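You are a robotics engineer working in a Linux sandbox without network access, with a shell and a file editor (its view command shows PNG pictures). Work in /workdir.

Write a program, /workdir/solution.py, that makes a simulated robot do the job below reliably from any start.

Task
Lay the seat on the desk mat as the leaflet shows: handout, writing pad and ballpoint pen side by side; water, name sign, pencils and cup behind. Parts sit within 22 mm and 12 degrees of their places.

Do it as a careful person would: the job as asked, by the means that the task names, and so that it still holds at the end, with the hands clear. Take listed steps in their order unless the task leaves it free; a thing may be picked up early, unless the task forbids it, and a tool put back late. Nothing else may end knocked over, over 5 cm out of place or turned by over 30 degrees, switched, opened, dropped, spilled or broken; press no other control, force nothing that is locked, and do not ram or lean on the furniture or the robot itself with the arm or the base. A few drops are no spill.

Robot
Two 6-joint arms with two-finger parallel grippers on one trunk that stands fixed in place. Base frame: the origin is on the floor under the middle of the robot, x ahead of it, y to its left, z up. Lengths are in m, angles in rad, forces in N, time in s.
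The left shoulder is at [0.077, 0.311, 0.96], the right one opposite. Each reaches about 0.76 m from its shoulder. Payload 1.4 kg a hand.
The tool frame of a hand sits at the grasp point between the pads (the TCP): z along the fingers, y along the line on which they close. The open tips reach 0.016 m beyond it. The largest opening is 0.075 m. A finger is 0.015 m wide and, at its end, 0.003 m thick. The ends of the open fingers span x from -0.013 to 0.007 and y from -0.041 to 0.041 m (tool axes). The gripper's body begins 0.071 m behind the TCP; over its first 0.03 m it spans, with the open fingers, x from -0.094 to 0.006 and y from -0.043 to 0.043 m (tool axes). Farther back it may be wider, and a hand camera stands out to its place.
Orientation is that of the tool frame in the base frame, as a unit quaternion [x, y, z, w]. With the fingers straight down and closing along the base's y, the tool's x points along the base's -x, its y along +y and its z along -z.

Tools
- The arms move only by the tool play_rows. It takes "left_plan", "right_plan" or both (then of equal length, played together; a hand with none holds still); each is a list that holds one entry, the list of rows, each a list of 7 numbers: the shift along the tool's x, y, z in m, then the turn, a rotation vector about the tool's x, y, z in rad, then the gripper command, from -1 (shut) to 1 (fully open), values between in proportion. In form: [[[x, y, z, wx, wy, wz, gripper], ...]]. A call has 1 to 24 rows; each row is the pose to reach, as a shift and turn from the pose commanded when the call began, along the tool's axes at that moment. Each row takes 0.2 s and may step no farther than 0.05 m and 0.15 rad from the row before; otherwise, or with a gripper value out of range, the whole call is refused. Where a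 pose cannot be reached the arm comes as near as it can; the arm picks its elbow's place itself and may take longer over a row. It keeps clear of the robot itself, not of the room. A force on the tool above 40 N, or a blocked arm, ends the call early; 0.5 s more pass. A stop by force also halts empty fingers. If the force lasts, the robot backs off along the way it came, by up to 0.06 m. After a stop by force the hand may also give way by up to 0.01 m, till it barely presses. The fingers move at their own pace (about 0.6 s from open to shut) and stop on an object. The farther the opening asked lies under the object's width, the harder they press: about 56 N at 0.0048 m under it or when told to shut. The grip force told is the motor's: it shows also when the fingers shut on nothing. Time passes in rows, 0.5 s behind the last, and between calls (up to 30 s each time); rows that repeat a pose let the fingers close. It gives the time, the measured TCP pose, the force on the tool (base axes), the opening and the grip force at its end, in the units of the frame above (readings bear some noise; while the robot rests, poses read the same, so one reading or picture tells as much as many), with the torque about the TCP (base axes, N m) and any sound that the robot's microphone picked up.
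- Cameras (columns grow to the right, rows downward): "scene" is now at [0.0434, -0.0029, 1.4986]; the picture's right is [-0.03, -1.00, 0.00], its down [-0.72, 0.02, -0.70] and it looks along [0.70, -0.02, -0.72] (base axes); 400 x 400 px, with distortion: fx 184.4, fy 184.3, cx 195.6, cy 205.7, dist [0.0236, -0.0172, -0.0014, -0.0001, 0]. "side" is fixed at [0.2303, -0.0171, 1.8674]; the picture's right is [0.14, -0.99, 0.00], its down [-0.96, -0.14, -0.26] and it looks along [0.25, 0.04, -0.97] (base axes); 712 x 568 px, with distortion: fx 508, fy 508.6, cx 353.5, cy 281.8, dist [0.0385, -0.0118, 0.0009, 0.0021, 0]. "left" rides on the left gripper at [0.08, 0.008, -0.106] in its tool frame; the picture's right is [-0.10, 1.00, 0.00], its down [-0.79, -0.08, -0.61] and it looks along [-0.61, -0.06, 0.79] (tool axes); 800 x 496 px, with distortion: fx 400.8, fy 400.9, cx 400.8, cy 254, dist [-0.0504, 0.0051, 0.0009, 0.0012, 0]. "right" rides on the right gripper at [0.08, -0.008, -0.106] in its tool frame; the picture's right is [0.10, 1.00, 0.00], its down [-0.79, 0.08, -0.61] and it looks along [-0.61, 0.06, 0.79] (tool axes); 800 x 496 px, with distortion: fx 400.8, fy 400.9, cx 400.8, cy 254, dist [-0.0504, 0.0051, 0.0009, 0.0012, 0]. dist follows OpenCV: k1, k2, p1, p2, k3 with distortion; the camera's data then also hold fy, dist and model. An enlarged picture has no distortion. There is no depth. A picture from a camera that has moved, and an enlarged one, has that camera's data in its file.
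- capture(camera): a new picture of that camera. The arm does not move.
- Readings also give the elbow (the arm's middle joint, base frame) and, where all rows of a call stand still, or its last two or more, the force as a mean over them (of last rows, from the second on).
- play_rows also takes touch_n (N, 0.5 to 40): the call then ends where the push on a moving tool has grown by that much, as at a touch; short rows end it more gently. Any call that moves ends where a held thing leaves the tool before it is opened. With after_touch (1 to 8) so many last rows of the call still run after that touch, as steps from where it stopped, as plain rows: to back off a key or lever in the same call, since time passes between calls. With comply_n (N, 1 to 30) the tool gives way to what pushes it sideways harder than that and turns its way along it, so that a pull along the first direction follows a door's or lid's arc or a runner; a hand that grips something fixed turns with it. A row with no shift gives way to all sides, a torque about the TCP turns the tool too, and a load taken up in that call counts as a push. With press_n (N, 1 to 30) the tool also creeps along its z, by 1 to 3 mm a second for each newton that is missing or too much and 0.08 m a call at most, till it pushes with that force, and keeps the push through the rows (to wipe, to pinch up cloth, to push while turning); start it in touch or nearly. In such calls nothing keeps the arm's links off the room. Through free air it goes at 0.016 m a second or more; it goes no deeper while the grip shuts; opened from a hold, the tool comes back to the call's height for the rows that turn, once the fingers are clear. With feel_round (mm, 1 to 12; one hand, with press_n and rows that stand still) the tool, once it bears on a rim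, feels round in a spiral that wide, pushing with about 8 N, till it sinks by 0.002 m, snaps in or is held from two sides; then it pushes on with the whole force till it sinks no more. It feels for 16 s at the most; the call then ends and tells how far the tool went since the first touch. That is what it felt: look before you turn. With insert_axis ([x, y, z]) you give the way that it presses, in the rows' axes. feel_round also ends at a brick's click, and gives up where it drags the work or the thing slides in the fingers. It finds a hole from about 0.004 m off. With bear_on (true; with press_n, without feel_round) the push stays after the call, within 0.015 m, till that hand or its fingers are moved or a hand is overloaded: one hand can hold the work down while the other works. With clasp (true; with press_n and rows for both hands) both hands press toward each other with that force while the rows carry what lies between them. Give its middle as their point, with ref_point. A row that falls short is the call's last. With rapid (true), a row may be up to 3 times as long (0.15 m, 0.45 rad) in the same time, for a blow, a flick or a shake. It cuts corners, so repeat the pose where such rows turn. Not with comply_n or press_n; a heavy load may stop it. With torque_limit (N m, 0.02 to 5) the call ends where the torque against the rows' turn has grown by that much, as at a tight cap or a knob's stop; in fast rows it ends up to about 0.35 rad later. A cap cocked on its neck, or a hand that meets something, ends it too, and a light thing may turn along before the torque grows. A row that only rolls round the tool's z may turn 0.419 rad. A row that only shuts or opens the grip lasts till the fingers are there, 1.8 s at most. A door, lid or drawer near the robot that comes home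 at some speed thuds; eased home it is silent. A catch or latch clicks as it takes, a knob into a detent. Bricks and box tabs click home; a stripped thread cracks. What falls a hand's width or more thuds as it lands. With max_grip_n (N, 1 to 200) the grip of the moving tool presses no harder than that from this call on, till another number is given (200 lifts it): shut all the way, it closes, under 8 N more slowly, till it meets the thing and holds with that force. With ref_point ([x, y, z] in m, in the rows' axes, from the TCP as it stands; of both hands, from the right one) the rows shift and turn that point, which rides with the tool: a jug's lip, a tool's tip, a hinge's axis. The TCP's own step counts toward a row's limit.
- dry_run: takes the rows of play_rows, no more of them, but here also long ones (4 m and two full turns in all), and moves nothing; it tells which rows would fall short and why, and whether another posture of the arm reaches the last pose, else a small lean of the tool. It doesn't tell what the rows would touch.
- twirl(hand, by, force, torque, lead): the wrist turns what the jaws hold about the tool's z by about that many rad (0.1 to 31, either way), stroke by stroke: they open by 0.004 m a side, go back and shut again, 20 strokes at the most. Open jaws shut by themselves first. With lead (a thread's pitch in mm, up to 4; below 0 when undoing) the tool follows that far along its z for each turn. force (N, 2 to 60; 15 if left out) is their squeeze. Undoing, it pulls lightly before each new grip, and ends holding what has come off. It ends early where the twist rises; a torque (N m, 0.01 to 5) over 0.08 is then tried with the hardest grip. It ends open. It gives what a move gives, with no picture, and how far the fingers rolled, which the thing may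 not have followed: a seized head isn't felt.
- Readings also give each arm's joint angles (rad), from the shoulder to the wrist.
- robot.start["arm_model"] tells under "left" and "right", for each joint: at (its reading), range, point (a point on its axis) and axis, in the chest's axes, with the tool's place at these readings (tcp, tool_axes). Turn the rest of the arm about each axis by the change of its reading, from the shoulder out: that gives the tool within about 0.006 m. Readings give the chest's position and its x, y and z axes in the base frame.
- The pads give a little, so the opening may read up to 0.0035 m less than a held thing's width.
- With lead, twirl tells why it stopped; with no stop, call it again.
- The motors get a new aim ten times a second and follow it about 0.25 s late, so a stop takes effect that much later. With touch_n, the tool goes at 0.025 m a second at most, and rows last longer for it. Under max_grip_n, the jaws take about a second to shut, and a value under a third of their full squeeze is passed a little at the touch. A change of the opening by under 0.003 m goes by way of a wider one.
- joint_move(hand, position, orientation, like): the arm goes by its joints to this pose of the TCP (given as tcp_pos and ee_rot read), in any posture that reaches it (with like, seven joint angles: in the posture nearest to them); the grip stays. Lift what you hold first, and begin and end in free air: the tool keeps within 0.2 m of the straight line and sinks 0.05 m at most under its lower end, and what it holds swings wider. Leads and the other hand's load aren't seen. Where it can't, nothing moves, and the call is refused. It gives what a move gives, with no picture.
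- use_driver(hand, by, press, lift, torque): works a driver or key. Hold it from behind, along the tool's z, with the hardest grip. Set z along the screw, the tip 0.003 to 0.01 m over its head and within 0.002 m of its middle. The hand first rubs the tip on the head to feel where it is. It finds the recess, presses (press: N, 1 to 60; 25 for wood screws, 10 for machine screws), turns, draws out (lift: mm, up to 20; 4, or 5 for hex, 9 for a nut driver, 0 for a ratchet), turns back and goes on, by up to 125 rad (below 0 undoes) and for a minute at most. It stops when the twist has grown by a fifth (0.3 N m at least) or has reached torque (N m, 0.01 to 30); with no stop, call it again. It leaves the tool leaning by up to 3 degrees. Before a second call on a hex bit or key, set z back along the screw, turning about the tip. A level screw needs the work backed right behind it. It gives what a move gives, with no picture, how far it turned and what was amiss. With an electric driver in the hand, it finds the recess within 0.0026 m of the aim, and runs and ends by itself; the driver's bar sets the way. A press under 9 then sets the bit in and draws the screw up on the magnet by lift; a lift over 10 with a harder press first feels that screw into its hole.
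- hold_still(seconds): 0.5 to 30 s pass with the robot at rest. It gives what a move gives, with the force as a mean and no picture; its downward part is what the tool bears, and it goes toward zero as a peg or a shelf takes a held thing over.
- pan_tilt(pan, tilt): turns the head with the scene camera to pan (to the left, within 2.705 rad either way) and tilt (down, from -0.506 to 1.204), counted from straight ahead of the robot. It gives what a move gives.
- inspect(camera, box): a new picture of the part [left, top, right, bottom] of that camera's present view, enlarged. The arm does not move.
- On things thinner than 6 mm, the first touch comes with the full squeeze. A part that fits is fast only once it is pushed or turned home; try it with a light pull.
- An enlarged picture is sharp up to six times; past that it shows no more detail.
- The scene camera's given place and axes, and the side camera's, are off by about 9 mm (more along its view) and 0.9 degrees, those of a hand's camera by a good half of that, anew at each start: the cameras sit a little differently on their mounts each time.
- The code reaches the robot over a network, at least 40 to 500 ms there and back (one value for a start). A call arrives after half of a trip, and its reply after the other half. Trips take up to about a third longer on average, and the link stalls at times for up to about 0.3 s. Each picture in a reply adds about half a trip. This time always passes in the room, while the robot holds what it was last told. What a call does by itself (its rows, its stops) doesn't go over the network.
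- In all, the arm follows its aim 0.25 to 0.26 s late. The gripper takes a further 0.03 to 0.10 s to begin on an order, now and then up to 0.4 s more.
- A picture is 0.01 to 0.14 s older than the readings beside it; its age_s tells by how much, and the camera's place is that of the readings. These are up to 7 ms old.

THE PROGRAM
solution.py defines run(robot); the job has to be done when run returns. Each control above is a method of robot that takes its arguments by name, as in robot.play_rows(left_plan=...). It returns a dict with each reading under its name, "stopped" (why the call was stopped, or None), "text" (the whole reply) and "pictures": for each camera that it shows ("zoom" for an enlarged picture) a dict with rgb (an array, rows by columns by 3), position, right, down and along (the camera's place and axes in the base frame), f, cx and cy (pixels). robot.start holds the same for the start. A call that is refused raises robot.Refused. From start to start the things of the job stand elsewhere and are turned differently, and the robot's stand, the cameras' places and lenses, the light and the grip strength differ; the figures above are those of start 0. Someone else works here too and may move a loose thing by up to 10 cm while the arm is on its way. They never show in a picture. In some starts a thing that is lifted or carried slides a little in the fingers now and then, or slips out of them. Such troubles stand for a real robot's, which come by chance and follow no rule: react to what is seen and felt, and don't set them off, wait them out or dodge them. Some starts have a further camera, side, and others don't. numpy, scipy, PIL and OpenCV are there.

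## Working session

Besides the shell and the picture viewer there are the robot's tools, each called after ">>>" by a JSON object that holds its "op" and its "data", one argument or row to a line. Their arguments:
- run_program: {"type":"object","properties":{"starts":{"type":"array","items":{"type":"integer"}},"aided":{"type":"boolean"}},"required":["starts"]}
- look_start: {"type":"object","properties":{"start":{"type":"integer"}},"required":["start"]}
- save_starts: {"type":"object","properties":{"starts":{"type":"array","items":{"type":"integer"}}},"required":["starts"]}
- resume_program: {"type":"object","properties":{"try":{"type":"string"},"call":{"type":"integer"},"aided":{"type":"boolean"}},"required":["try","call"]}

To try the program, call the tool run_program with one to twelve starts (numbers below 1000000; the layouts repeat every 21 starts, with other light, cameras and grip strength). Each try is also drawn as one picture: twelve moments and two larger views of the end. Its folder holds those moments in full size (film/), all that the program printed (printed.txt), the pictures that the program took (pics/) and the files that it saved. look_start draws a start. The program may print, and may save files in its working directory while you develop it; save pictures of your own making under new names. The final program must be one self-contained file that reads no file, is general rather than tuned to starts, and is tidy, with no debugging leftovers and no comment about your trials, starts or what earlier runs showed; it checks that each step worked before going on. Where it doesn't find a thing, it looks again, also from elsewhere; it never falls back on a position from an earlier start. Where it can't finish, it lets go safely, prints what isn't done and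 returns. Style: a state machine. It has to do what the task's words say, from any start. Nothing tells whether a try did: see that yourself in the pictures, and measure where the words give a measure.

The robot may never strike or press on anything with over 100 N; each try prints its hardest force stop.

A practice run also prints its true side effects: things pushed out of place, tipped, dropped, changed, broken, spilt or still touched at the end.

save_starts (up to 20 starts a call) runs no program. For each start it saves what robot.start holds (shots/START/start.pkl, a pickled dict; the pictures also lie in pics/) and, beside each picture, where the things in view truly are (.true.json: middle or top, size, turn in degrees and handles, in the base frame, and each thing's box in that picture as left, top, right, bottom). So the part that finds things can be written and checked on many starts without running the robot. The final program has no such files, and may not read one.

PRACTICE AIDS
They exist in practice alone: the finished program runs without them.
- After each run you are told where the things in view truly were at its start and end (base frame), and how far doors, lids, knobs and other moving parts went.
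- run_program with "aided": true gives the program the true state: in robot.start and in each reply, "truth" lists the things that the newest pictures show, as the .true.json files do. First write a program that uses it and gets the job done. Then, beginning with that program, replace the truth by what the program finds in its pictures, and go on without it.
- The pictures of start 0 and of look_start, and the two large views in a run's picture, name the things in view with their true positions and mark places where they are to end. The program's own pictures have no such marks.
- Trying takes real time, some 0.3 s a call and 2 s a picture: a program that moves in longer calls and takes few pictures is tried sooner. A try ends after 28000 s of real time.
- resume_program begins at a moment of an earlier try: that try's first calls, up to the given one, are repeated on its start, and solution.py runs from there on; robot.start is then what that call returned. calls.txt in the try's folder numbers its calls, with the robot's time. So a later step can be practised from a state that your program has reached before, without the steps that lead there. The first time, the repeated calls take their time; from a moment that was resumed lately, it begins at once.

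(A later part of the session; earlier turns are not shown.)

```bash
cd /workdir && cat src/60_things.py
```

```text
# ---------------------------------------------------------------- the things of the job

UPRIGHT, LYING, FLAT = np.eye(4), turn("y", 90 * DEG), turn("x", 90 * DEG)
HALF_TURNS, ANY_TURN = np.array([0, np.pi]), np.arange(0, 360, 15) * DEG
MAT_TOP = 3
GLIMPSED, FOUND, SURE = 0.42, 0.56, 0.68        # qualities of a fit
BERTH_BONUS = 0.13                              # from one side, a standing pencil looks much like a lying one


def at(x, y, z=MAT_TOP, yaw=0):
    return pose(np.array([x, y, z]) * MM) @ turn("z", yaw * DEG)


def grip(x, low, heading, tilt):
    """The tool, tilted from straight down toward the heading, with its tips at x and their lowest corner at low."""
    tool = turn("z", heading * DEG) @ turn("y", np.pi - tilt * DEG)
    tips = carry(tool, np.array([(6.5, 0, 16), (-4.8, 0, 16), (0, 0, 8)]) * MM)
    return pose((x * MM - tips[2, 0], -tips[2, 1], low * MM - tips[:2, 2].min())) @ tool


@dataclass(eq=False)
class Grips:
    """Ways to hold a thing: tool poses in its frame, their costs, the opening to come with and the width to meet."""
    tools: np.ndarray
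    costs: np.ndarray
    opening: float
    width: tuple


def grips(choices, opening, width):
    tools, costs = zip(*choices)
    return Grips(np.array(tools), np.array(costs), opening * MM, np.array(width) * MM)


@dataclass(eq=False)
class Berth:
    """A slot, hole or rest on a host, and the play (a twist) that a thing has in it."""
    host: "Thing"
    local: np.ndarray
    play: tuple
    depth: float

    @property
    def pose(self):
        return self.host.pose @ self.local


@dataclass(eq=False)
class Thing:
    name: str
    shape: Shape
    place: np.ndarray = None        # where it belongs on the mat ...
    seats: tuple = ()               # ... or the berths that it belongs in
    stock: tuple = ()
    grips: tuple = ()
    squeeze: float = 25.0
    least_gap: float = 0.0          # how far the jaws may shut on it
    attitudes: tuple = (UPRIGHT,)
    spins: np.ndarray = (0.0,)      # turns about its own z that leave it the same
    yaws: np.ndarray = tuple(ANY_TURN)
    pose: np.ndarray = None
    berth: Berth = None
    attempts: int = 0
    set_down: bool = False

    @property
    def middle(self):
        return carry(self.pose, self.shape.middle)

    @property
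    def is_sheet(self):
        return self.shape in (HANDOUT, PAD)

    @property
    def final_pose(self):
        return self.seats[0].host.place @ self.seats[0].local if self.seats else self.place

    @property
    def is_round(self):
        return len(self.spins) > 2

    def is_within(self, shift, angle):
        """Whether the thing is no farther than this from its place on the mat, and turned by no more."""
        if self.is_round or self.attitudes[0] is LYING:
            turned_by = np.arccos(np.clip(self.pose[:3, 2] @ self.place[:3, 2], -1, 1))
        else:
            turned_by = apart(self.pose, self.place @ turn("z", np.array(self.spins)))[1].min()
        return turned_by < angle and norm((self.middle - carry(self.place, self.shape.middle))[:2]) < shift

    def solids(self, T=None):
        T = self.pose if T is None else T
        return [] if T is None else [solid.at(T) for solid in self.shape.solids]

    def standing(self, attitude):
        """The attitude, with the thing's middle over the origin and its underside at height zero."""
        middle = carry(attitude, self.shape.middle) * (attitude is not UPRIGHT)
        return pose((-middle[0], -middle[1], -carry(attitude, self.shape.corners)[:, 2].min())) @ attitude


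def things_of_the_job():
    """The two supports, and the parts in the leaflet's order."""
    tilts, fine = range(-20, 61, 5), np.arange(0, 360, 5) * DEG
    board = Thing("serving board", BOARD, yaws=np.arange(-30, 31, 5) * DEG)
    sorter = Thing("paper sorter", SORTER, yaws=board.yaws)

    def sheet(name, shape, y):
        half = shape.middle[2] / MM
        slot = Berth(sorter, at(0, SORTER_SLOTS[name], 82) @ inv(FLAT) @ pose(-shape.middle),
                     (0.03, 0, 0.005, 0.08, 0, 0), 0.04)
        edge = [(at(x, -63, half) @ FLAT @ turn("y", np.pi - tilt * DEG), abs(x) / 60 + abs(tilt) / 60)
                for x in range(-80, 21, 20) for tilt in range(-20, 51, 10)]
        return Thing(name, shape, at(-40, y), stock=(slot,), grips=(grips(edge, 26, (1, 8)),), squeeze=35.0,
                     yaws=np.arange(-80, 81, 10) * DEG)

    def rod(stations, low, leans, cost):
        return [(inv(LYING) @ grip(z, low, heading, tilt), cost(z, heading, tilt))
                for z in stations for heading, tilt in leans]

    both_ways = list(itertools.product((0, 180), range(-20, 56, 5)))
    pen = Thing("pen", PEN, at(-40, -175, MAT_TOP + 5.8) @ LYING @ pose(-PEN.middle), attitudes=(LYING,), yaws=fine,
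                stock=(Berth(board, at(80, 41, 19.5) @ LYING @ pose(-PEN.middle), (0, 0.005, 0.012, 0.05, 0, 0), 0.01),),
                grips=(grips(rod((45, 55, 65, 75), -4.5, both_ways, lambda z, _, tilt: abs(z - 68) / 40 + abs(tilt) / 60),
                             26, (7, 13)),), squeeze=15.0)
    foot = Thing("sign foot", FOOT, at(120, 55, yaw=90), spins=HALF_TURNS, yaws=ANY_TURN[:12],
                 grips=(grips([(grip(x, 5, 0, tilt), abs(x) / 60 + abs(tilt) / 100)
                               for x in range(-45, 46, 15) for tilt in tilts], 54, (31, 38)),))
    plate = Thing("name plate", PLATE, spins=HALF_TURNS, attitudes=(FLAT,), squeeze=35.0,
                  seats=(Berth(foot, at(0, 0, 8), (0.03, 0.002, 0, 0.15, 0, 0), 0.014),),
                  stock=(Berth(sorter, at(0, SORTER_SLOTS["plate"], 8), (0.03, 0.004, 0, 0.12, 0, 0), 0.035),),
                  grips=(grips([(grip(x, 54, 0, tilt), abs(x) / 80 + abs(tilt) / 100)
                                for x in range(-66, 67, 22) for tilt in range(-30, 71, 10)], 26, (0.8, 5)),))
    bottle = Thing("bottle", BOTTLE, at(120, 177), spins=ANY_TURN, attitudes=(UPRIGHT, LYING), squeeze=30.0,
                   grips=(grips([(grip(0, 118, 0, tilt), abs(tilt - 30) / 100) for tilt in range(0, 91, 10)], 56, (26, 33)),
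                          grips([(at(0, 0, z) @ turn("y", np.pi - tilt * DEG), 0.3)
                                 for z in (62, 86) for tilt in range(50, 141, 5)], 72, (44, 53))))
    block = Thing("pencil block", BLOCK, at(120, -70, yaw=90), spins=HALF_TURNS, yaws=ANY_TURN[:12],
                  grips=tuple(grips([(grip(0, low, heading, tilt), abs(tilt) / 100 + (low - 10) / 15 + heading / 300)
                                     for low in (10, 18) for tilt in tilts], width + 19, (width - 5, width + 2))
                              for heading, width in ((0, 30), (90, 56))))
    lean = (0, 0, 0, 0.14, 0.14, 0)
    stand = tuple(Berth(sorter, at(x, y, 8), lean, 0.035) for x, y in SORTER_HOLES)
    holes = tuple(Berth(block, at(x, 0, 6), lean, 0.028) for x in (-14, 14))
    shaft = grips([(at(0, 0, z) @ turn("y", np.pi - tilt * DEG) @ at(0, 0, -7), abs(z - 80) / 60 + abs(tilt - 55) / 60)
                   for z in (65, 80, 95, 110) for tilt in range(20, 81, 5)], 22, (3.5, 9))
    fallen = grips(rod((75, 95, 115), -2.5, both_ways, lambda z, _, tilt: 1 + abs(z - 80) / 60), 22, (3.5, 9))
    pencils = [Thing(name, PENCIL, seats=holes, stock=stand, grips=(shaft, fallen), spins=ANY_TURN, attitudes=(LYING,),
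                     yaws=fine) for name in ("first pencil", "second pencil")]
    flats = [*itertools.product((-150, -120, -30, 0, 30, 120, 150, 180), tilts), *itertools.product((-60, 60), tilts[8:])]
    holder = Thing("cup holder", HOLDER, at(117, -150, yaw=-90), squeeze=15.0,
                   grips=(grips([(grip(0, max(21, 15 + tilt / 5), heading, tilt), (abs(heading) in (60, 120)) + abs(tilt) / 100)
                                 for heading, tilt in flats], 75, (60, 69)),))
    cup = Thing("cup", CUP, seats=(Berth(holder, at(0, 0, 3), (0.005, 0.005, 0.005, 0, 0, 0), 0.034),),
                spins=ANY_TURN, squeeze=3.5, least_gap=57 * MM, attitudes=(UPRIGHT, turn("y", 82 * DEG)),
                grips=(grips([(grip(0, 61, 0, tilt), abs(tilt - 20) / 100) for tilt in range(0, 76, 5)], 75, (55, 71)),))
    return [board, sorter], [sheet("handout", HANDOUT, 112), sheet("pad", PAD, -62), pen, foot, plate, bottle, block,
                             *pencils, holder, cup]


class World:
    """Where everything is, as last seen."""

    def __init__(self):
        self.supports, self.parts = things_of_the_job()
        self.things = self.supports + self.parts
        self.bare_spots = np.zeros((0, 3))

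    def solids(self, *without):
        """The bulk of all other things; one that has not been seen may still be in its stock."""
        solids = []
        for thing in (thing for thing in self.things if thing not in without):
            presumed = [berth.pose for berth in thing.stock if berth.host.pose is not None and len(thing.stock) == 1]
            solids += [solid for T in (presumed if thing.pose is None else [thing.pose]) for solid in thing.solids(T)]
        return solids

    def riders(self, host):
        return [part for part in self.parts if part.berth and part.berth.host is host]

    def vacant(self, berths, thing):
        taken = [other.berth for other in self.parts if other is not thing]
        return [berth for berth in berths if berth.host.pose is not None and berth not in taken]

    def floors(self, without=None):
        """The flat solids that things may stand on."""
        flat = [thing for thing in self.things if thing.shape.radius > 0.1 and thing.berth is None]
        return MAT.solids + [solid for thing in flat if thing is not without for solid in thing.solids()[:1]]

    def heights(self, points, without=None):
        height = np.zeros(points.shape[:-1])
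        for floor in self.floors(without):
            inside = floor.distance(points * [1, 1, 0] + floor.corners.mean(0) * UP) < 0
            height[inside] = np.maximum(height[inside], floor.high[2])
        return height

    def rested(self, thing, T):
        """The pose in which the thing comes to rest from T: in the nearest attitude, and tilted if it is on an edge."""
        attitude = min(thing.attitudes, key=lambda R: abs(R[2, 2] - T[2, 2]))
        axis = int(abs(attitude[2, 0]) > 0.5) * 2
        level = turn("z", yaw_of(T, axis) - yaw_of(attitude, axis)) @ thing.standing(attitude)
        centre = (carry(T, thing.shape.middle) - carry(level, thing.shape.middle)) * [1, 1, 0]
        if thing in self.supports:
            return pose(centre) @ level
        if thing.is_sheet:
            return pose(centre + MAT_TOP * MM * UP) @ level
        under = carry(level, thing.shape.edge)
        under = under[under[:, 2] < MM]
        slopes = grid(*[np.linspace(-0.2, 0.2, 41)] * 2)
        needed = (self.heights(under + centre) - slopes @ under[:, :2].T).max(1)
        best = np.argmin(needed + 0.003 * norm(slopes))
        return from_twist([*centre[:2], needed[best], slopes[best, 1], -slopes[best, 0], 0]) @ level

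    def fit(self, thing, views, T, berth):
        """Fit the thing near T, either in a berth or resting freely."""
        shape, others = thing.shape, self.solids(thing)
        others += [solid for part in self.parts if part.pose is None for slot in part.stock if slot.host is thing
                   for solid in part.solids(T @ slot.local)]
        if berth:
            play = np.array(berth.play)
            return fit_shape(shape, T, views, others, T, play, play + np.repeat([0.3 * MM, 0.003], 3))
        is_round, reach = thing.is_round and T[2, 2] > 0.7, 0.008 + 0.08 * shape.radius
        search = np.array([reach, reach, 0, 0, 0, 0 if is_round else min(1.5 * reach / shape.radius, 0.5)])
        sigma = np.array([0.01, 0.01, 0.1 * MM, 0.3 * MM / shape.radius, 0.3 * MM / shape.radius, search[5] + 1e-4])
        if thing.is_sheet:
            sigma[2:5] = MM, 0.01, 0.01
        for scale in (1, 0.3):
            T = self.rested(thing, T)
            frame = pose(T[:3, 3] if T[2, 2] > 0.7 else carry(T, shape.middle))
            fit = fit_shape(shape, T, views, others, frame, scale * search, sigma)
            T = fit.pose
        if T[2, 2] > 0.7 and shape.radius < 0.1 and fit.edges < 0.92:
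            tipping = np.array([0.004, 0.004, 0, 0.15, min(0.15, 0.008 / shape.corners[:, 0].max()), 0])
            tipped = fit_shape(shape, T, views, others, T @ pose(1.6 * shape.middle * UP), tipping, sigma + tipping)
            if tipped.quality > fit.quality + 0.04:
                return tipped
        return fit

    def is_another(self, thing, T):
        """Whether what would be the thing at T is part of something else."""
        spots = carry(T, thing.shape.spot)[::3, None]
        return np.mean(clearance(spots, 0, self.solids(thing, *self.supports)) < 2 * MM) > 0.65

    def find(self, thing, view, area=WORK_AREA):
        """Look for the thing where it was, in its berths, and then all over the area. Tell how well it was seen."""
        def best_of(guesses):
            fits = [(self.fit(thing, [view], T, berth), berth) for T, berth in guesses]
            fits = [(fit.quality + BERTH_BONUS * bool(berth), fit.pose, berth) for fit, berth in fits
                    if not self.is_another(thing, fit.pose)]
            return max(fits, key=lambda found: found[0], default=(0, None, None))

        def anywhere():
            alike = self.solids(thing, *[other for other in self.things if other.shape.key != thing.shape.key])
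            alike += [skin.at(other.pose) for other in self.parts if other is not thing and other.pose is not None
                      for skin in other.shape.skins if skin.colour == "wine"]
            for attitude in thing.attitudes:
                yaws = np.array(thing.yaws[:1] if thing.is_round and attitude is UPRIGHT else thing.yaws)
                start = raised(thing.standing(attitude), 2 * MM)
                yield from ((T, None) for T in likely_poses(thing.shape, start, yaws, view, alike, area))

        berths = [(berth.pose, berth) for berth in self.vacant(thing.seats + thing.stock, thing)]
        last = [] if thing.pose is None else [(thing.pose, thing.berth)]
        quality = 0
        for guesses in (last, berths, anywhere()) if thing.berth else (last + berths, anywhere()):
            found = best_of(guesses)
            if found[0] > quality + 0.05:
                quality, T, berth = found
            if quality > SURE:
                break
        if quality > FOUND:
            thing.pose, thing.berth = self.rested(thing, T) if thing.is_sheet and not berth else T, berth
        return quality

    def survey(self, view, held=()):
        """Bring all things but those held up to date from the view, and return those that it does not show."""
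        spots = grid(np.arange(-0.14, 0.04, 0.03), np.arange(-0.6, -0.24, 0.03), [0])
        colours = view.sample(view.project(spots[:, None] + grid(*[np.linspace(-0.035, 0.035, 8)] * 2, [0])))
        self.bare_spots = spots[np.ptp(colours, axis=1).max(1) < 0.45]
        hosts_first = sorted(self.things, key=lambda thing: (thing in self.parts, bool(thing.seats), -thing.shape.radius))
        unsure = [thing for thing in hosts_first if thing not in held and self.find(thing, view) < 0.75]
        return [thing for thing in unsure if self.find(thing, view) <= FOUND]
```

```bash
cd /workdir && sed -n 280,308p src/70_planner.py; cat src/40_arm.py; cat src/20_shapes.py
```

```text
        """The cheapest of the pushes (start, end, cost) that an arm can make, or None."""
        starts, ends, costs = map(np.array, zip(*choices))
        table = []
        for arm in self.arms:
            before, after = self.obstacles(arm), self.obstacles(arm, thing, *self.world.riders(thing))
            stations = (raised(starts, 0.04), before), (starts, before), ((starts + ends) / 2, after), (ends, after)
            table.append(costs + np.max([self.pose_costs(arm, tools, opening, solids) for tools, solids in stations], 0))
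        side, k = np.unravel_index(np.argmin(table), np.shape(table))
        return Push(thing, self.arms[side], opening, starts[k], ends[k]) if np.isfinite(table[side][k]) else None

    def squaring_push(self, foot):
        """Both open fingertips push the foot, with the plate in it, forward and square."""
        slack = 0.045 * abs(np.tan(yaw_of(foot.pose) - yaw_of(foot.place)))
        face = foot.pose[:3, 3] * [1, 1, 0] - [FOOT.corners[:, 1].max(), 0, 0]
        way = max(foot.place[0, 3] - foot.pose[0, 3], 1.5 * slack)
        if foot.pose[0, 3] + way > foot.place[0, 3] + 8 * MM:
            return None
        choices = []
        for low, tilt, short in itertools.product((3, 5.5, 8), range(38, 57, 2), (0, 3, 6)):
            tool = pose(face) @ grip(-7, MAT_TOP + low, 0, tilt)
            choices.append((pose((-slack - 7 * MM, 0, 0)) @ tool, pose((way - short * MM, 0, 0)) @ tool, low / 4 + short / 3))
        return self.best_push(foot, WIDEST, choices)

    def turning_push(self, thing):
        """Shut fingers sweep round the near end of a long thing that lies too far and too crosswise for any grip."""
        if thing.shape not in (FOOT, BLOCK, PEN, PENCIL) or thing.berth:
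            return None
        size = np.ptp(thing.shape.corners, axis=0)
        corners = carry(thing.pose, thing.shape.corners)
# ---------------------------------------------------------------- the arms

class Setback(Exception):
    """A step did not work; the job goes on with a fresh look."""


SHOULDER, UPPER_ARM, FOREARM, WRIST, HAND, ELBOW_BEND = 0.02, 0.264, 0.2522, 0.0739, (0.044, 0, 0.1664), 0.2401
JOINT_LOW = np.array([-2.0, -1.2, ELBOW_BEND + 0.27, -1.536, 0.035, -2.059])
JOINT_HIGH = np.array([1.7, 2.059, 2.85, 1.536, 3.107, 2.059])
JOINT_LEVERS = np.array([0.5, 0.45, 0.4, 0.3, 0.3, 0.3])
REST = np.array([-1.25, -0.1, 1.75, 1.2, np.pi / 2, 0])
WORK_POSTURE = np.array([0, 0.7, 1.4, 0.5, np.pi / 2, 0])
WIDEST = 75 * MM
ROW_SHIFT, ROW_TURN, ROWS_PER_CALL = 0.045, 0.135, 24


def link_poses(side, q):
    """Shoulder, elbow, wrist and tool in the frame of the arm's foot."""
    q = np.moveaxis(q, -1, 0)
    shoulder = turn("z", -side * q[0]) @ pose((SHOULDER, 0, 0)) @ turn("y", q[1])
    elbow = shoulder @ pose(UPPER_ARM * UP) @ turn("y", q[2] - ELBOW_BEND)
    wrist = elbow @ pose(FOREARM * UP) @ turn("y", q[3] + ELBOW_BEND)
    tool = wrist @ pose(WRIST * UP) @ turn("x", side * (np.pi / 2 - q[4])) @ turn("z", -side * q[5]) @ pose(HAND)
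    return shoulder, elbow, wrist, tool


def joint_angles(side, tool):
    """The inverse of link_poses, elbow up; a pose out of reach gives a straight elbow."""
    centre = carry(tool, -np.array(HAND))
    heading = np.arctan2(centre[..., 1], centre[..., 0])
    R = turn("z", -heading) @ tool
    pitch = np.arctan2(R[..., 0, 2], R[..., 2, 2]) % (2 * np.pi)
    out = norm(centre[..., :2]) - SHOULDER - WRIST * np.sin(pitch)
    up = centre[..., 2] - WRIST * np.cos(pitch)
    elbow = np.arccos(np.clip((out ** 2 + up ** 2 - UPPER_ARM ** 2 - FOREARM ** 2) / (2 * UPPER_ARM * FOREARM), -1, 1))
    lean = np.arctan2(out, up) - np.arctan2(FOREARM * np.sin(elbow), UPPER_ARM + FOREARM * np.cos(elbow))
    return np.stack([-side * heading, lean, elbow + ELBOW_BEND, pitch - lean - elbow - ELBOW_BEND,
                     np.pi / 2 + side * np.arcsin(np.clip(R[..., 1, 2], -1, 1)),
                     -side * np.arctan2(R[..., 1, 0], R[..., 1, 1])], -1)


def weight_levers(side, q):
    """How far the hand sinks for each joint's turn, which is what makes that joint sag."""
    height = carry(link_poses(side, q[..., None, :] + 1e-4 * np.eye(7, 6))[3], (-0.044, 0, -0.1))[..., 2]
    return (height[..., 6:] - height[..., :6]) / 1e-4


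def joint_room(q):
    return np.minimum(q - JOINT_LOW, JOINT_HIGH - q).min(-1)


def fingers(gap, *sections):
    """Both fingers between sections (z, x of the slanted edge, thickness at the straight edge)."""
    corners = np.array([corner for z, x, thick in sections
                        for corner in ((6.5, 0, z), (6.5, thick, z), (x, 0, z), (x, 2.7, z))]) * MM
    return [Solid((corners + [0, gap / 2, 0]) * [1, side, 1], "black") for side in (-1, 1)]


FINGER_SECTIONS = [(16, -4.8, 2.7), (-8, -24.4, 7), (-38, -65, 22), (-54, -94, 24)]
HAND_BODY = [box((-94, 6), (-43, 43), (-75, -54)), box((-74, -14), (-30, 30), (-195, -75)),
             box((-14, 70), (-12, 12), (-114, -98)), box((65, 95), (-20, 20), (-122, -92))]
FINGER_BALLS = np.array([(4.5, 1.4, 14, 2.3), (-3, 1.4, 14, 2.3), (3, 2, 6, 3.5), (-9, 2, 6, 3.5), (2, 3, -5, 5),
                         (-17, 2, -5, 5), (0, 5, -18, 8), (-31, 3, -19, 7), (-3, 9, -33, 12), (-25, 6, -33, 10),
                         (-50, 4, -35, 9), (-5, 11, -48, 14), (-35, 8, -48, 12), (-78, 0, -49, 10)]) * MM
PALM_BALLS = np.array([(x, y, -66, 15) for x in (-82, -57, -31, -6) for y in (-31, 0, 31)]
                      + [(-44, 0, z, 33) for z in (-100, -133, -166)]
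                      + [(x, 0, -106, 12) for x in (5, 30, 55)] + [(80, y, -107, 19) for y in (-8, 8)]) * MM
WRIST_BALLS = np.array([(0, -18, 0, 42), (0, 18, 0, 42), (-15, 0, 40, 42), (-52, 0, 74, 36), (10, 0, 74, 36)]) * MM
LINK_BALLS = np.array([(0, 0, z, 48) for z in (60, 125, 190, 255)]) * MM


def hand_balls(gap):
    """Rows of x, y, z and radius that fill the hand, in the tool frame."""
    return np.vstack([(FINGER_BALLS + [0, gap / 2, 0, 0]) * [1, side, 1, 1] for side in (-1, 1)] + [PALM_BALLS])


def hand_solids(gap):
    return [solid for k in range(3) for solid in fingers(gap, *FINGER_SECTIONS[k:k + 2])] + HAND_BODY


class Arm:
    """One arm. Joint angles are those it reads (q) or was last sent to (aim); poses are true ones in the world."""

    def __init__(self, robot, name):
        self.robot, self.name = robot, name
        self.side = 1 if name == "left" else -1
        self.foot_on_robot = self.foot = pose((0.06, 0.3 * self.side, 0.96))
        self.offset, self.sag = np.zeros(6), np.zeros(6)
        self.opening = WIDEST
        self.read(robot.start)
        self.aim = self.q
        self.mount = inv(self.tool) @ stated_camera(robot.start["pictures"][name])
        self.table_colour = TABLE_GREY

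    def read(self, reply):
        self.q = np.delete(reply[f"{self.name}_joint angles"], 2)
        self.gap = reply[f"{self.name}_finger_gap"]
        self.squeeze = reply[f"{self.name}_grasp_force"]

    def misreading(self, q):
        return self.offset + self.sag * weight_levers(self.side, q)

    def tool_at(self, q):
        return self.foot @ link_poses(self.side, q + self.misreading(q))[3]

    @property
    def tool(self):
        return self.tool_at(self.q)

    @property
    def lag(self):
        """How far the tool stays above its aim. The arm is soft, so this tells when it bears on something."""
        return self.tool[2, 3] - self.tool_at(self.aim)[2, 3]

    def solve_roughly(self, tools):
        return joint_angles(self.side, inv(self.foot) @ tools) - self.misreading(WORK_POSTURE)

    def solve(self, tools):
        return joint_angles(self.side, inv(self.foot) @ tools) - self.misreading(self.solve_roughly(tools))

    def balls(self, q, in_hand):
        """Centres and radii of balls that fill the arm at these joint angles, with those given in the tool frame."""
        groups = (LINK_BALLS[1:], LINK_BALLS[:-1], WRIST_BALLS, in_hand)
        frames = link_poses(self.side, q + self.misreading(WORK_POSTURE))
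        centres = [carry(self.foot @ frame, group[:, :3]) for frame, group in zip(frames, groups)]
        return np.concatenate(centres, -2), np.concatenate([group[:, 3] for group in groups])

    def solids(self):
        """The hand, then the wrist and the two links, as they stand."""
        shoulder, elbow, wrist, tool = (self.foot @ T for T in link_poses(self.side, self.q + self.misreading(self.q)))
        link = box((-40, 40), (-40, 40), (-35, 290))
        return ([solid.at(tool, MM) for solid in hand_solids(self.gap)]
                + [box((-80, 35), (-45, 45), (-35, 105)).at(wrist), link.at(elbow), link.at(shoulder)])

    def call(self, control, **arguments):
        try:
            reply = getattr(self.robot, control)(**arguments)
        except self.robot.Refused as refusal:
            raise Setback(f"a move of the {self.name} arm was refused: {refusal}") from refusal
        self.read(reply)
        if reply["stopped"]:
            self.aim = self.q
            raise Setback(f"the {self.name} arm was stopped: {reply['stopped']}")

    def rest(self):
        self.call("hold_still", seconds=0.5)

    def anchor(self):
        """Give the robot the aim outright, since rows only tell it how the aim changes."""
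        tool = self.foot_on_robot @ link_poses(self.side, self.aim)[3]
        self.call("joint_move", hand=self.name, position=tool[:3, 3].tolist(), like=np.insert(self.aim, 2, 0).tolist(),
                  orientation=Rotation.from_matrix(tool[:3, :3]).as_quat().tolist())

    def play(self, path, openings=None, **options):
        """Run through joint angles, one row each."""
        tools = link_poses(self.side, np.vstack([self.aim, path]))[3]
        jaws = np.clip(2 * (self.opening if openings is None else openings) / WIDEST - 1, -1, 1)
        rows = np.insert(to_twist(inv(tools[0]) @ tools[1:]), 6, jaws, axis=1)
        self.call("play_rows", **{f"{self.name}_plan": [rows.tolist()]}, **options)
        self.aim = path[-1]

    def follow(self, waypoints, pace=1.0):
        """Move through joint angles at this share of the top speed, easing in and out of each call."""
        corners = np.vstack([self.aim, waypoints])
        fine = np.vstack([np.linspace(a, b, 40, endpoint=False) for a, b in zip(corners, corners[1:])] + [corners[-1]])
        tools = link_poses(self.side, fine)[3]
        shift, angle = apart(tools[:-1], tools[1:])
        rows = np.max([shift / ROW_SHIFT, angle / ROW_TURN, np.abs(np.diff(fine, axis=0)).max(1) / 0.2], 0) / pace
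        calls = int(rows.sum() / (ROWS_PER_CALL - 2)) + 1
        count = int(rows.sum() / calls) + 3
        speed = np.tile(np.minimum(1, np.minimum(np.arange(count) + 1, count - np.arange(count)) / 3), calls)
        marks = np.cumsum(speed) / speed.sum() * rows.sum()
        for path in np.split(np.stack([np.interp(marks, np.r_[0, np.cumsum(rows)], joint) for joint in fine.T], 1), calls):
            self.play(path)

    def move(self, *tools, pace=0.4):
        """Move the tool in straight lines through the poses."""
        corners = [self.tool_at(self.aim), *tools]
        path = self.solve(np.vstack([between(a, b, np.arange(1, 7) / 6) for a, b in zip(corners, corners[1:])]))
        if np.abs(np.diff(np.vstack([self.aim, path]), axis=0)).max() > 0.7:
            raise Setback(f"the {self.name} arm cannot go straight there")
        self.follow(np.clip(path, JOINT_LOW - [0, 0, 0.1, 0, 0, 0], JOINT_HIGH), pace)

    def open(self, opening, rows=3):
        self.opening = min(opening, WIDEST)
        self.play([self.aim] * rows, np.linspace(self.gap, self.opening, rows + 1)[1:])

    def shut(self, force, opening=0.0):
        self.opening = opening
        for _ in range(6):
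            before = self.gap
            self.play([self.aim] * 2, max_grip_n=force)
            if abs(self.gap - before) < MM:
                break
# ---------------------------------------------------------------- what the things look like

# Ranges of brightness, red over green and blue over green: logarithms, relative to the table.
COLOURS = {
    "any": [(-9, 9), (-9, 9), (-9, 9)],
    "mat": [(-2.4, -0.35), (-0.35, 0.03), (0.0, 0.4)],
    "walnut": [(-2.1, -0.45), (0.09, 0.28), (-0.16, 0.02)],
    "oak": [(-1.9, -0.05), (0.13, 0.29), (-0.36, -0.13)],
    "red": [(-1.6, -0.1), (0.42, 1.3), (-0.32, 0.08)],
    "wine": [(-1.6, -0.1), (0.2, 1.0), (-0.15, 0.12)],
    "blue": [(-1.7, -0.1), (-0.9, -0.28), (0.25, 0.52)],
    "water": [(-0.5, 0.3), (-0.15, -0.06), (0.06, 0.14)],
    "white": [(-0.6, 0.9), (-0.04, 0.06), (-0.02, 0.1)],
    "black": [(-2.6, -0.7), (-0.04, 0.08), (-0.07, 0.08)],
}
COLOUR_NAMES = list(COLOURS)
COLOUR_RANGES = np.array(list(COLOURS.values()), np.float32)


class Shape:
    """A thing's look (coloured convex skins, round holes) and its bulk (solids).

    Edge points carry the normals of their two faces, so that any view can tell
    which of them are outline and which are visible creases. The key colour is the one to search for.
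    """

    def __init__(self, skins, solids=None, holes=(), spacing=4 * MM, creases=True, contrast=0.15, key=None):
        self.skins, self.solids, self.contrast = skins, solids or skins, contrast
        self.key = COLOUR_NAMES.index(key or skins[0].colour)
        self.corners = corners = np.vstack([skin.corners for skin in skins])
        self.middle = (corners.min(0) + corners.max(0)) / 2
        self.radius = norm(corners - self.middle).max()
        edges, spots = [], []
        for skin in skins:
            hull = ConvexHull(skin.corners)
            colour = COLOUR_NAMES.index(skin.colour or "any")
            edges += [(*edge, colour) for edge in self._edge_points(hull, spacing, creases)]
            spots += [(spot, normal, colour) for spot, normal in self._face_points(hull, 1.5 * spacing)
                      if all(other.distance(spot + 0.1 * MM * normal) > 0 for other in skins)]
        for x, radius, z in holes:
            for point in ring(radius, z, 16):
                edges.append((point + [x * MM, 0, 0], unit(np.cross(UP, point)), UP, UP, True, 0))
        self.edge, self.tangent, self.face_a, self.face_b, self.sharp, self.edge_colour = map(np.array, zip(*edges))
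        self.spot, self.spot_normal, self.spot_colour = map(np.array, zip(*spots))
        points = np.vstack([corners, self.edge, self.spot])
        self.cloud = points[np.unique(points // (20 * MM), axis=0, return_index=True)[1]]

    @staticmethod
    def _edge_points(hull, spacing, creases):
        rng = np.random.default_rng(0)
        for face, neighbours in enumerate(hull.neighbors):
            for corner, other in enumerate(neighbours):
                a, b = hull.equations[[face, other], :3]
                if other > face and a @ b < 0.9999:
                    start, end = hull.points[np.delete(hull.simplices[face], corner)]
                    count = int(norm(end - start) / spacing + rng.random())
                    for t in (np.arange(count) + 0.5) / max(count, 1):
                        yield start + t * (end - start), unit(end - start), a, b, creases and a @ b < 0.6

    @staticmethod
    def _face_points(hull, spacing):
        corners = hull.points[hull.simplices]
        areas = np.cumsum(norm(np.cross(corners[:, 1] - corners[:, 0], corners[:, 2] - corners[:, 0])) / 2)
        faces = np.searchsorted(areas, np.arange(0, areas[-1], spacing ** 2))
        for face, weights in zip(faces, np.random.default_rng(0).dirichlet([1, 1, 1], len(faces))):
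            yield weights @ corners[face], hull.equations[face, :3]


MAT = Shape([box((-165, 165), (-210, 210), (0, 3), "mat")], spacing=6 * MM, creases=False, contrast=0.6)
BOARD = Shape([box((-165, 165), (-60, 60), (0, 5), "oak")], spacing=6 * MM, creases=False)
BOARD.solids = BOARD.skins + [box((x - 5, x + 5), (27, 55), (5, 17)) for x in (35, 125)]
SORTER_SLOTS = {"handout": 80, "pad": 35, "plate": -10}
SORTER_HOLES = [(-92, -70), (-56, -70)]
SORTER = Shape([box((-110, 110), (-100, 100), (0, 8), "oak"), box((-106, -42), (-82, -58), (8, 43), "oak")],
               spacing=5 * MM)
SORTER.solids = SORTER.skins + [box((-75, 75), (y - 11, y + 11), (8, 43)) for y in SORTER_SLOTS.values()]
HANDOUT = Shape([box((-105, 105), (-74, 74), (0, 4), "white")], spacing=6 * MM, creases=False)
PAD = Shape([box((-105, 105), (-74, 74), (0, 5.8), "white"), box((88, 105), (-74, 74), (5.8, 6), "wine")],
            [box((-105, 105), (-74, 74), (0, 6))], spacing=6 * MM, creases=False, key="wine")
PEN = Shape([turned([(3, 0), (3, 7)], "any", 16), turned([(5.3, 7), (5.3, 90)], "white", 16),
             turned([(5.8, 90), (5.8, 123)], "black", 16), turned([(4.6, 123), (0.8, 141)], "any", 16)],
            [turned([(5.5, 0), (5.5, 125), (1, 141)], sides=8)], spacing=3 * MM, creases=False, key="black")
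FOOT = Shape([box((-60, 60), y, (0, 22), "walnut") for y in ((-18, -2.5), (2.5, 18))],
             [box((-60, 60), (-18, 18), (0, 22))])
PLATE = Shape([box((-80, 80), (-1.5, 1.5), (0, 80), "red")], creases=False)
BOTTLE = Shape([turned([(22, 0), (25, 4), (25, 46)], "water"), turned([(25.4, 46), (25.4, 59)], "blue"),
                turned([(25.4, 59), (25.4, 70)], "white"), turned([(25.4, 70), (25.4, 82)], "blue"),
                turned([(25, 82), (25, 92), (20, 107), (12.5, 117)], "water"),
                turned([(15.2, 120), (15.2, 133.5)], "white")],
               [turned([(25.4, 0), (25.4, 94), (14, 117)], sides=16), turned([(15.2, 117), (15.2, 134)], sides=12)],
               key="blue")
BLOCK = Shape([box((-28, 28), (-15, 15), (0, 34), "walnut")], holes=[(-14, 5.3, 34), (14, 5.3, 34)], spacing=3 * MM)
PENCIL = Shape([turned([(3.2, 0), (3.2, 131)], "red", 16), turned([(3.2, 131), (0.4, 147)], "any", 16)],
               [turned([(3.6, 0), (3.6, 130), (0.4, 146)], sides=8)], spacing=3 * MM, creases=False)
HOLDER = Shape([turned([(28, 0), (33.2, 35.5), (32.2, 37.5)], "blue"),
                Solid([(x * MM, y * MM, z * MM) for y in (-3, 3) for x, z in
                       ((30, 8), (33, 33), (50, 33), (56, 29), (59, 21), (56, 13), (49, 8))], "blue")],
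               creases=False)
CUP = Shape([turned([(23.4, 0), (29.4, 42.5)], "white"), turned([(29.4, 42.5), (32.4, 64)], "red"),
             turned([(32.4, 64), (33.9, 74.5)], "white")], [turned([(24, 0), (34.4, 76)])], key="red")
```

```bash
cd /workdir && cat dev/debug.py dev/lib.py dev/s1.py; cat /tmp/r.txt | tail; ls /tmp/fits; ls; ls runs 2>/dev/null | tail -20
```

```text
# ---- development only
import pickle as _pickle, time as _time, traceback as _tb
np.set_printoptions(suppress=True, linewidth=200, precision=1)
class _Recorder:
    def __init__(s, robot):
        s.r, s.Refused, s.start, s.log, s.t = robot, robot.Refused, robot.start, [], 0
        s.keep('start', {}, robot.start)
    def keep(s, name, kw, reply):
        if isinstance(reply, dict):
            s.t = reply.get('time', s.t)
            reply = dict(reply, pictures={k: {a: b for a, b in p.items() if a != 'rgb'} for k, p in reply.get('pictures', {}).items()})
        s.log.append((name, kw, reply))
    def __getattr__(s, name):
        def call(**kw):
            try: reply = getattr(s.r, name)(**kw)
            except s.Refused as e:
                s.keep(name, kw, str(e)); raise
            s.keep(name, kw, reply); return reply
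        return call
_R = [None]
_LOG = []
import builtins as _b
def print(*a):
    _LOG.append(' '.join(map(str, a)))
def _mm(T): return (to_twist(T) * [1e3, 1e3, 1e3, 57.3, 57.3, 57.3]).round(1)
def _desc(T): return f'h{np.degrees(np.arctan2(-T[0,1],T[1,1])):.0f}t{np.degrees(np.arccos(-T[2,2])):.0f}'
def _wrap(state):
    name = state.name.lower(); f = getattr(Job, name)
    def g(self):
        m = self.step; x = ''
        if name == 'push': x = f'{m.thing.name} {m.arm.name} {_desc(m.start)} {(m.start[:3,3]*1e3).round()}>{(m.end[:3,3]*1e3).round()} from {_mm(m.thing.pose)}'
        if name == 'carry': x = f'gap {m.arm.gap*1e3:.1f}'
        if name == 'search': x = ' '.join(t.name for t in self.wanted)
        if name == 'pick': x = f'{m.thing.name} {m.arm.name} {_desc(m.start.pose@m.hold)}>{_desc(m.end.pose@m.hold)} {m.end.kind.name} {(m.start.pose[:3,3]*1e3).round()}>{(m.end.pose[:3,3]*1e3).round()}'
        if name == 'choose':
            x = ' '.join('unseen:' + t.name for t in self.unseen)
            if isinstance(m, Move) and m.thing.pose is not None: x += f' off {((m.thing.middle - carry(tipped_up(m.end.pose, -LAY_ANGLE) if m.thing.is_sheet else m.end.pose, m.thing.shape.middle)) * 1e3).round()} {bool(m.thing.berth)}'
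        if x or name not in ('look', 'choose', 'withdraw'): print(f'#{len(_R[0].log)} t{_R[0].t:.0f} {name} {x}')
        return f(self)
    setattr(Job, name, g)
for _s in State:
    if _s is not State.DONE: _wrap(_s)
_fit_shape = fit_shape
_SHAPES = {id(v): k for k, v in list(globals().items()) if isinstance(v, Shape)}
_HOOK = [None]
def fit_shape(shape, T, views, others, frame, search, sigma):
    fit = _fit_shape(shape, T, views, others, frame, search, sigma)
    who = _tb.extract_stack(limit=2)[0].name
    if who not in ('fit', 'locate_camera'):
        print(f'  #{len(_R[0].log)} {who} {_SHAPES.get(id(shape))} {fit.edges*100:.0f}/{fit.colour*100:.0f}/{fit.seen*100:.0f}', *_mm(inv(frame) @ fit.pose @ inv(T) @ frame).round().astype(int))
        if _HOOK[0]: _HOOK[0](who, shape, T, views, others, frame, search, sigma, fit)
    return fit
_lag = Arm.lag.fget
def _l(self):
    print('   lag', _tb.extract_stack(limit=2)[0].name, *((self.tool - self.tool_at(self.aim))[:3, 3] * 1e3).round(1)); return _lag(self)
Arm.lag = property(_l)
_update = Calibration.update
def _u(self):
    n = _update(self)
    if _tb.extract_stack(limit=2)[0].name == 'is_sound': print('   agree', n, 'of', len(self.sightings), self.arm.offset * 1e3)
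    return n
Calibration.update = _u
def run(robot):
    _R[0] = _Recorder(robot); _R.append(Job(_R[0]))
    try: _R[1].run()
    except Exception: print(_tb.format_exc())
    finally:
        if type(robot).__name__ != 'Replay': 
            _pickle.dump(_R[0].log, open('record.pkl', 'wb')); open('log.txt', 'w').write('\n'.join(_LOG) + '\n')
            _b.print(sum(' recover' in l for l in _LOG), 'setbacks;', _LOG[-1][-200:])
        else: _b.print('\n'.join(_LOG))
import glob,json,pickle,sys,time,os
for _f in sorted(glob.glob('/workdir/src/*.py')): exec(compile(open(_f).read(),_f,'exec'))
np.set_printoptions(suppress=True,linewidth=200,precision=2)
def load(f):
    p=json.load(open(f[:-4]+'.json')); p={k:np.array(v) if isinstance(v,list) else v for k,v in p.items()}; p['rgb']=cv2.imread(f)[...,::-1].copy(); return p
def show(view,items,size=400,pad=25):
    O=[Outline(s,T,view,o) for s,T,o in items]; U=np.vstack([o.pixels for o in O]+[view.project(carry(T,s.middle))[None] for s,T,o in items])
    c=(U.min(0)+U.max(0))/2; k=size/((U.max(0)-U.min(0)).max()+2*pad)
    im=np.nan_to_num(np.exp(view.image)*162-12); im=(np.clip(im/255,0,1)**.7*255).astype('u1')[...,::-1]
    im=cv2.warpAffine(im,np.c_[k*np.eye(2),size/2-k*c],(size,size),flags=cv2.INTER_CUBIC)
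    for o in O:
        for u,r in zip(o.pixels,o.rim): cv2.circle(im,tuple((((u-c)*k+size/2)*16).astype(int)),14,(0,255,0) if r else (0,255,255),-1,cv2.LINE_AA,4)
    return im
def sheet(ims,f='pics/a.png',n=4):
    ims=list(ims)+[ims[0]*0]*(-len(ims)%n); cv2.imwrite('/workdir/'+f,np.vstack([np.hstack(ims[i:i+n]) for i in range(0,len(ims),n)]))
def truth(s):
    T={}
    for t in json.load(open(f'/workdir/shots/{s%21}/pics/000_scene.true.json'))['things']:
        n=t['name'].split()[-1]; n={'booklet':'handout','handout':'paper'}.get(n,n); T[n+'2' if n in T else n]=t
    b=T['sorter']['centre']; m=np.array([round((b[0]+.052)/.05)*.05+.005,round((b[1]+.315)/.05)*.05+.025,.75])
    return T,m
def _obj(c,d): o=c.__new__(c); o.__dict__.update(d); return o
class Rec: pass
def fits(run,pat='*'):
    for f in sorted(glob.glob(f'/tmp/fits/{run}/{pat}.pkl')):
        r=_obj(Rec,pickle.load(open(f,'rb'))); r.name=os.path.basename(f)[:-4]; r.run=f.split('/')[-2]
        r.views=[_obj(View,dict(v,image=v['image'].astype(np.float32),blockers=[_obj(Solid,b) for b in v['blockers']])) for v in r.views]
        if hasattr(r,'others'): r.others=[_obj(Solid,o) for o in r.others]; r.shape=globals().get(r.shape)
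        yield r
def world_of(r):
    W=World(); W.bare_spots=r.bare
    for t in W.things: t.pose,b=r.things[t.name]; t.berth=None if b is None else (t.seats+t.stock)[b]
    arms=[_obj(Arm,a) for a in r.arms]
    return W,arms,Planner(W,arms,r.stand)
def label(im,t): cv2.putText(im,t,(3,14),0,.45,(255,0,255),1,cv2.LINE_AA); return im
def whole(view,w=800):
    im=np.nan_to_num(np.exp(view.image)*162-12); im=(np.clip(im/255,0,1)**.7*255).astype('u1')[...,::-1]; return cv2.resize(im,(w,w*im.shape[0]//im.shape[1]))
from lib import *
ims=[]; size=int(os.environ.get('S',300))
for a in sys.argv[1:]:
  run,pat=a.split('/')
  for r in fits('*'+run,pat+'*'):
    for v in r.views: ims.append(label(show(v,[(r.shape,r.pose,r.others)],size),r.run[9:]+' '+r.name))
sheet(ims,n=min(len(ims),1500//size))
015_start68 676 of 676 same
015_start65 887 of 887 same
015_start71 604 of 604 same
015_start69 1273 of 1273 same
008_start15
008_start4
012_start10
012_start9
014_start42
014_start44
014_start45
014_start51
014_start52
014_start56
015_start63
015_start65
015_start68
015_start69
015_start71
015_start73
dev
pics
runs
shots
solution.py
src
start0
survey.py
011_start10
011_start14
012_start10
012_start9
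013_start10
013_start9
014_start42
014_start44
014_start45
014_start51
014_start52
014_start56
015_start63
015_start64
015_start65
015_start66
015_start68
015_start69
015_start71
015_start73
```

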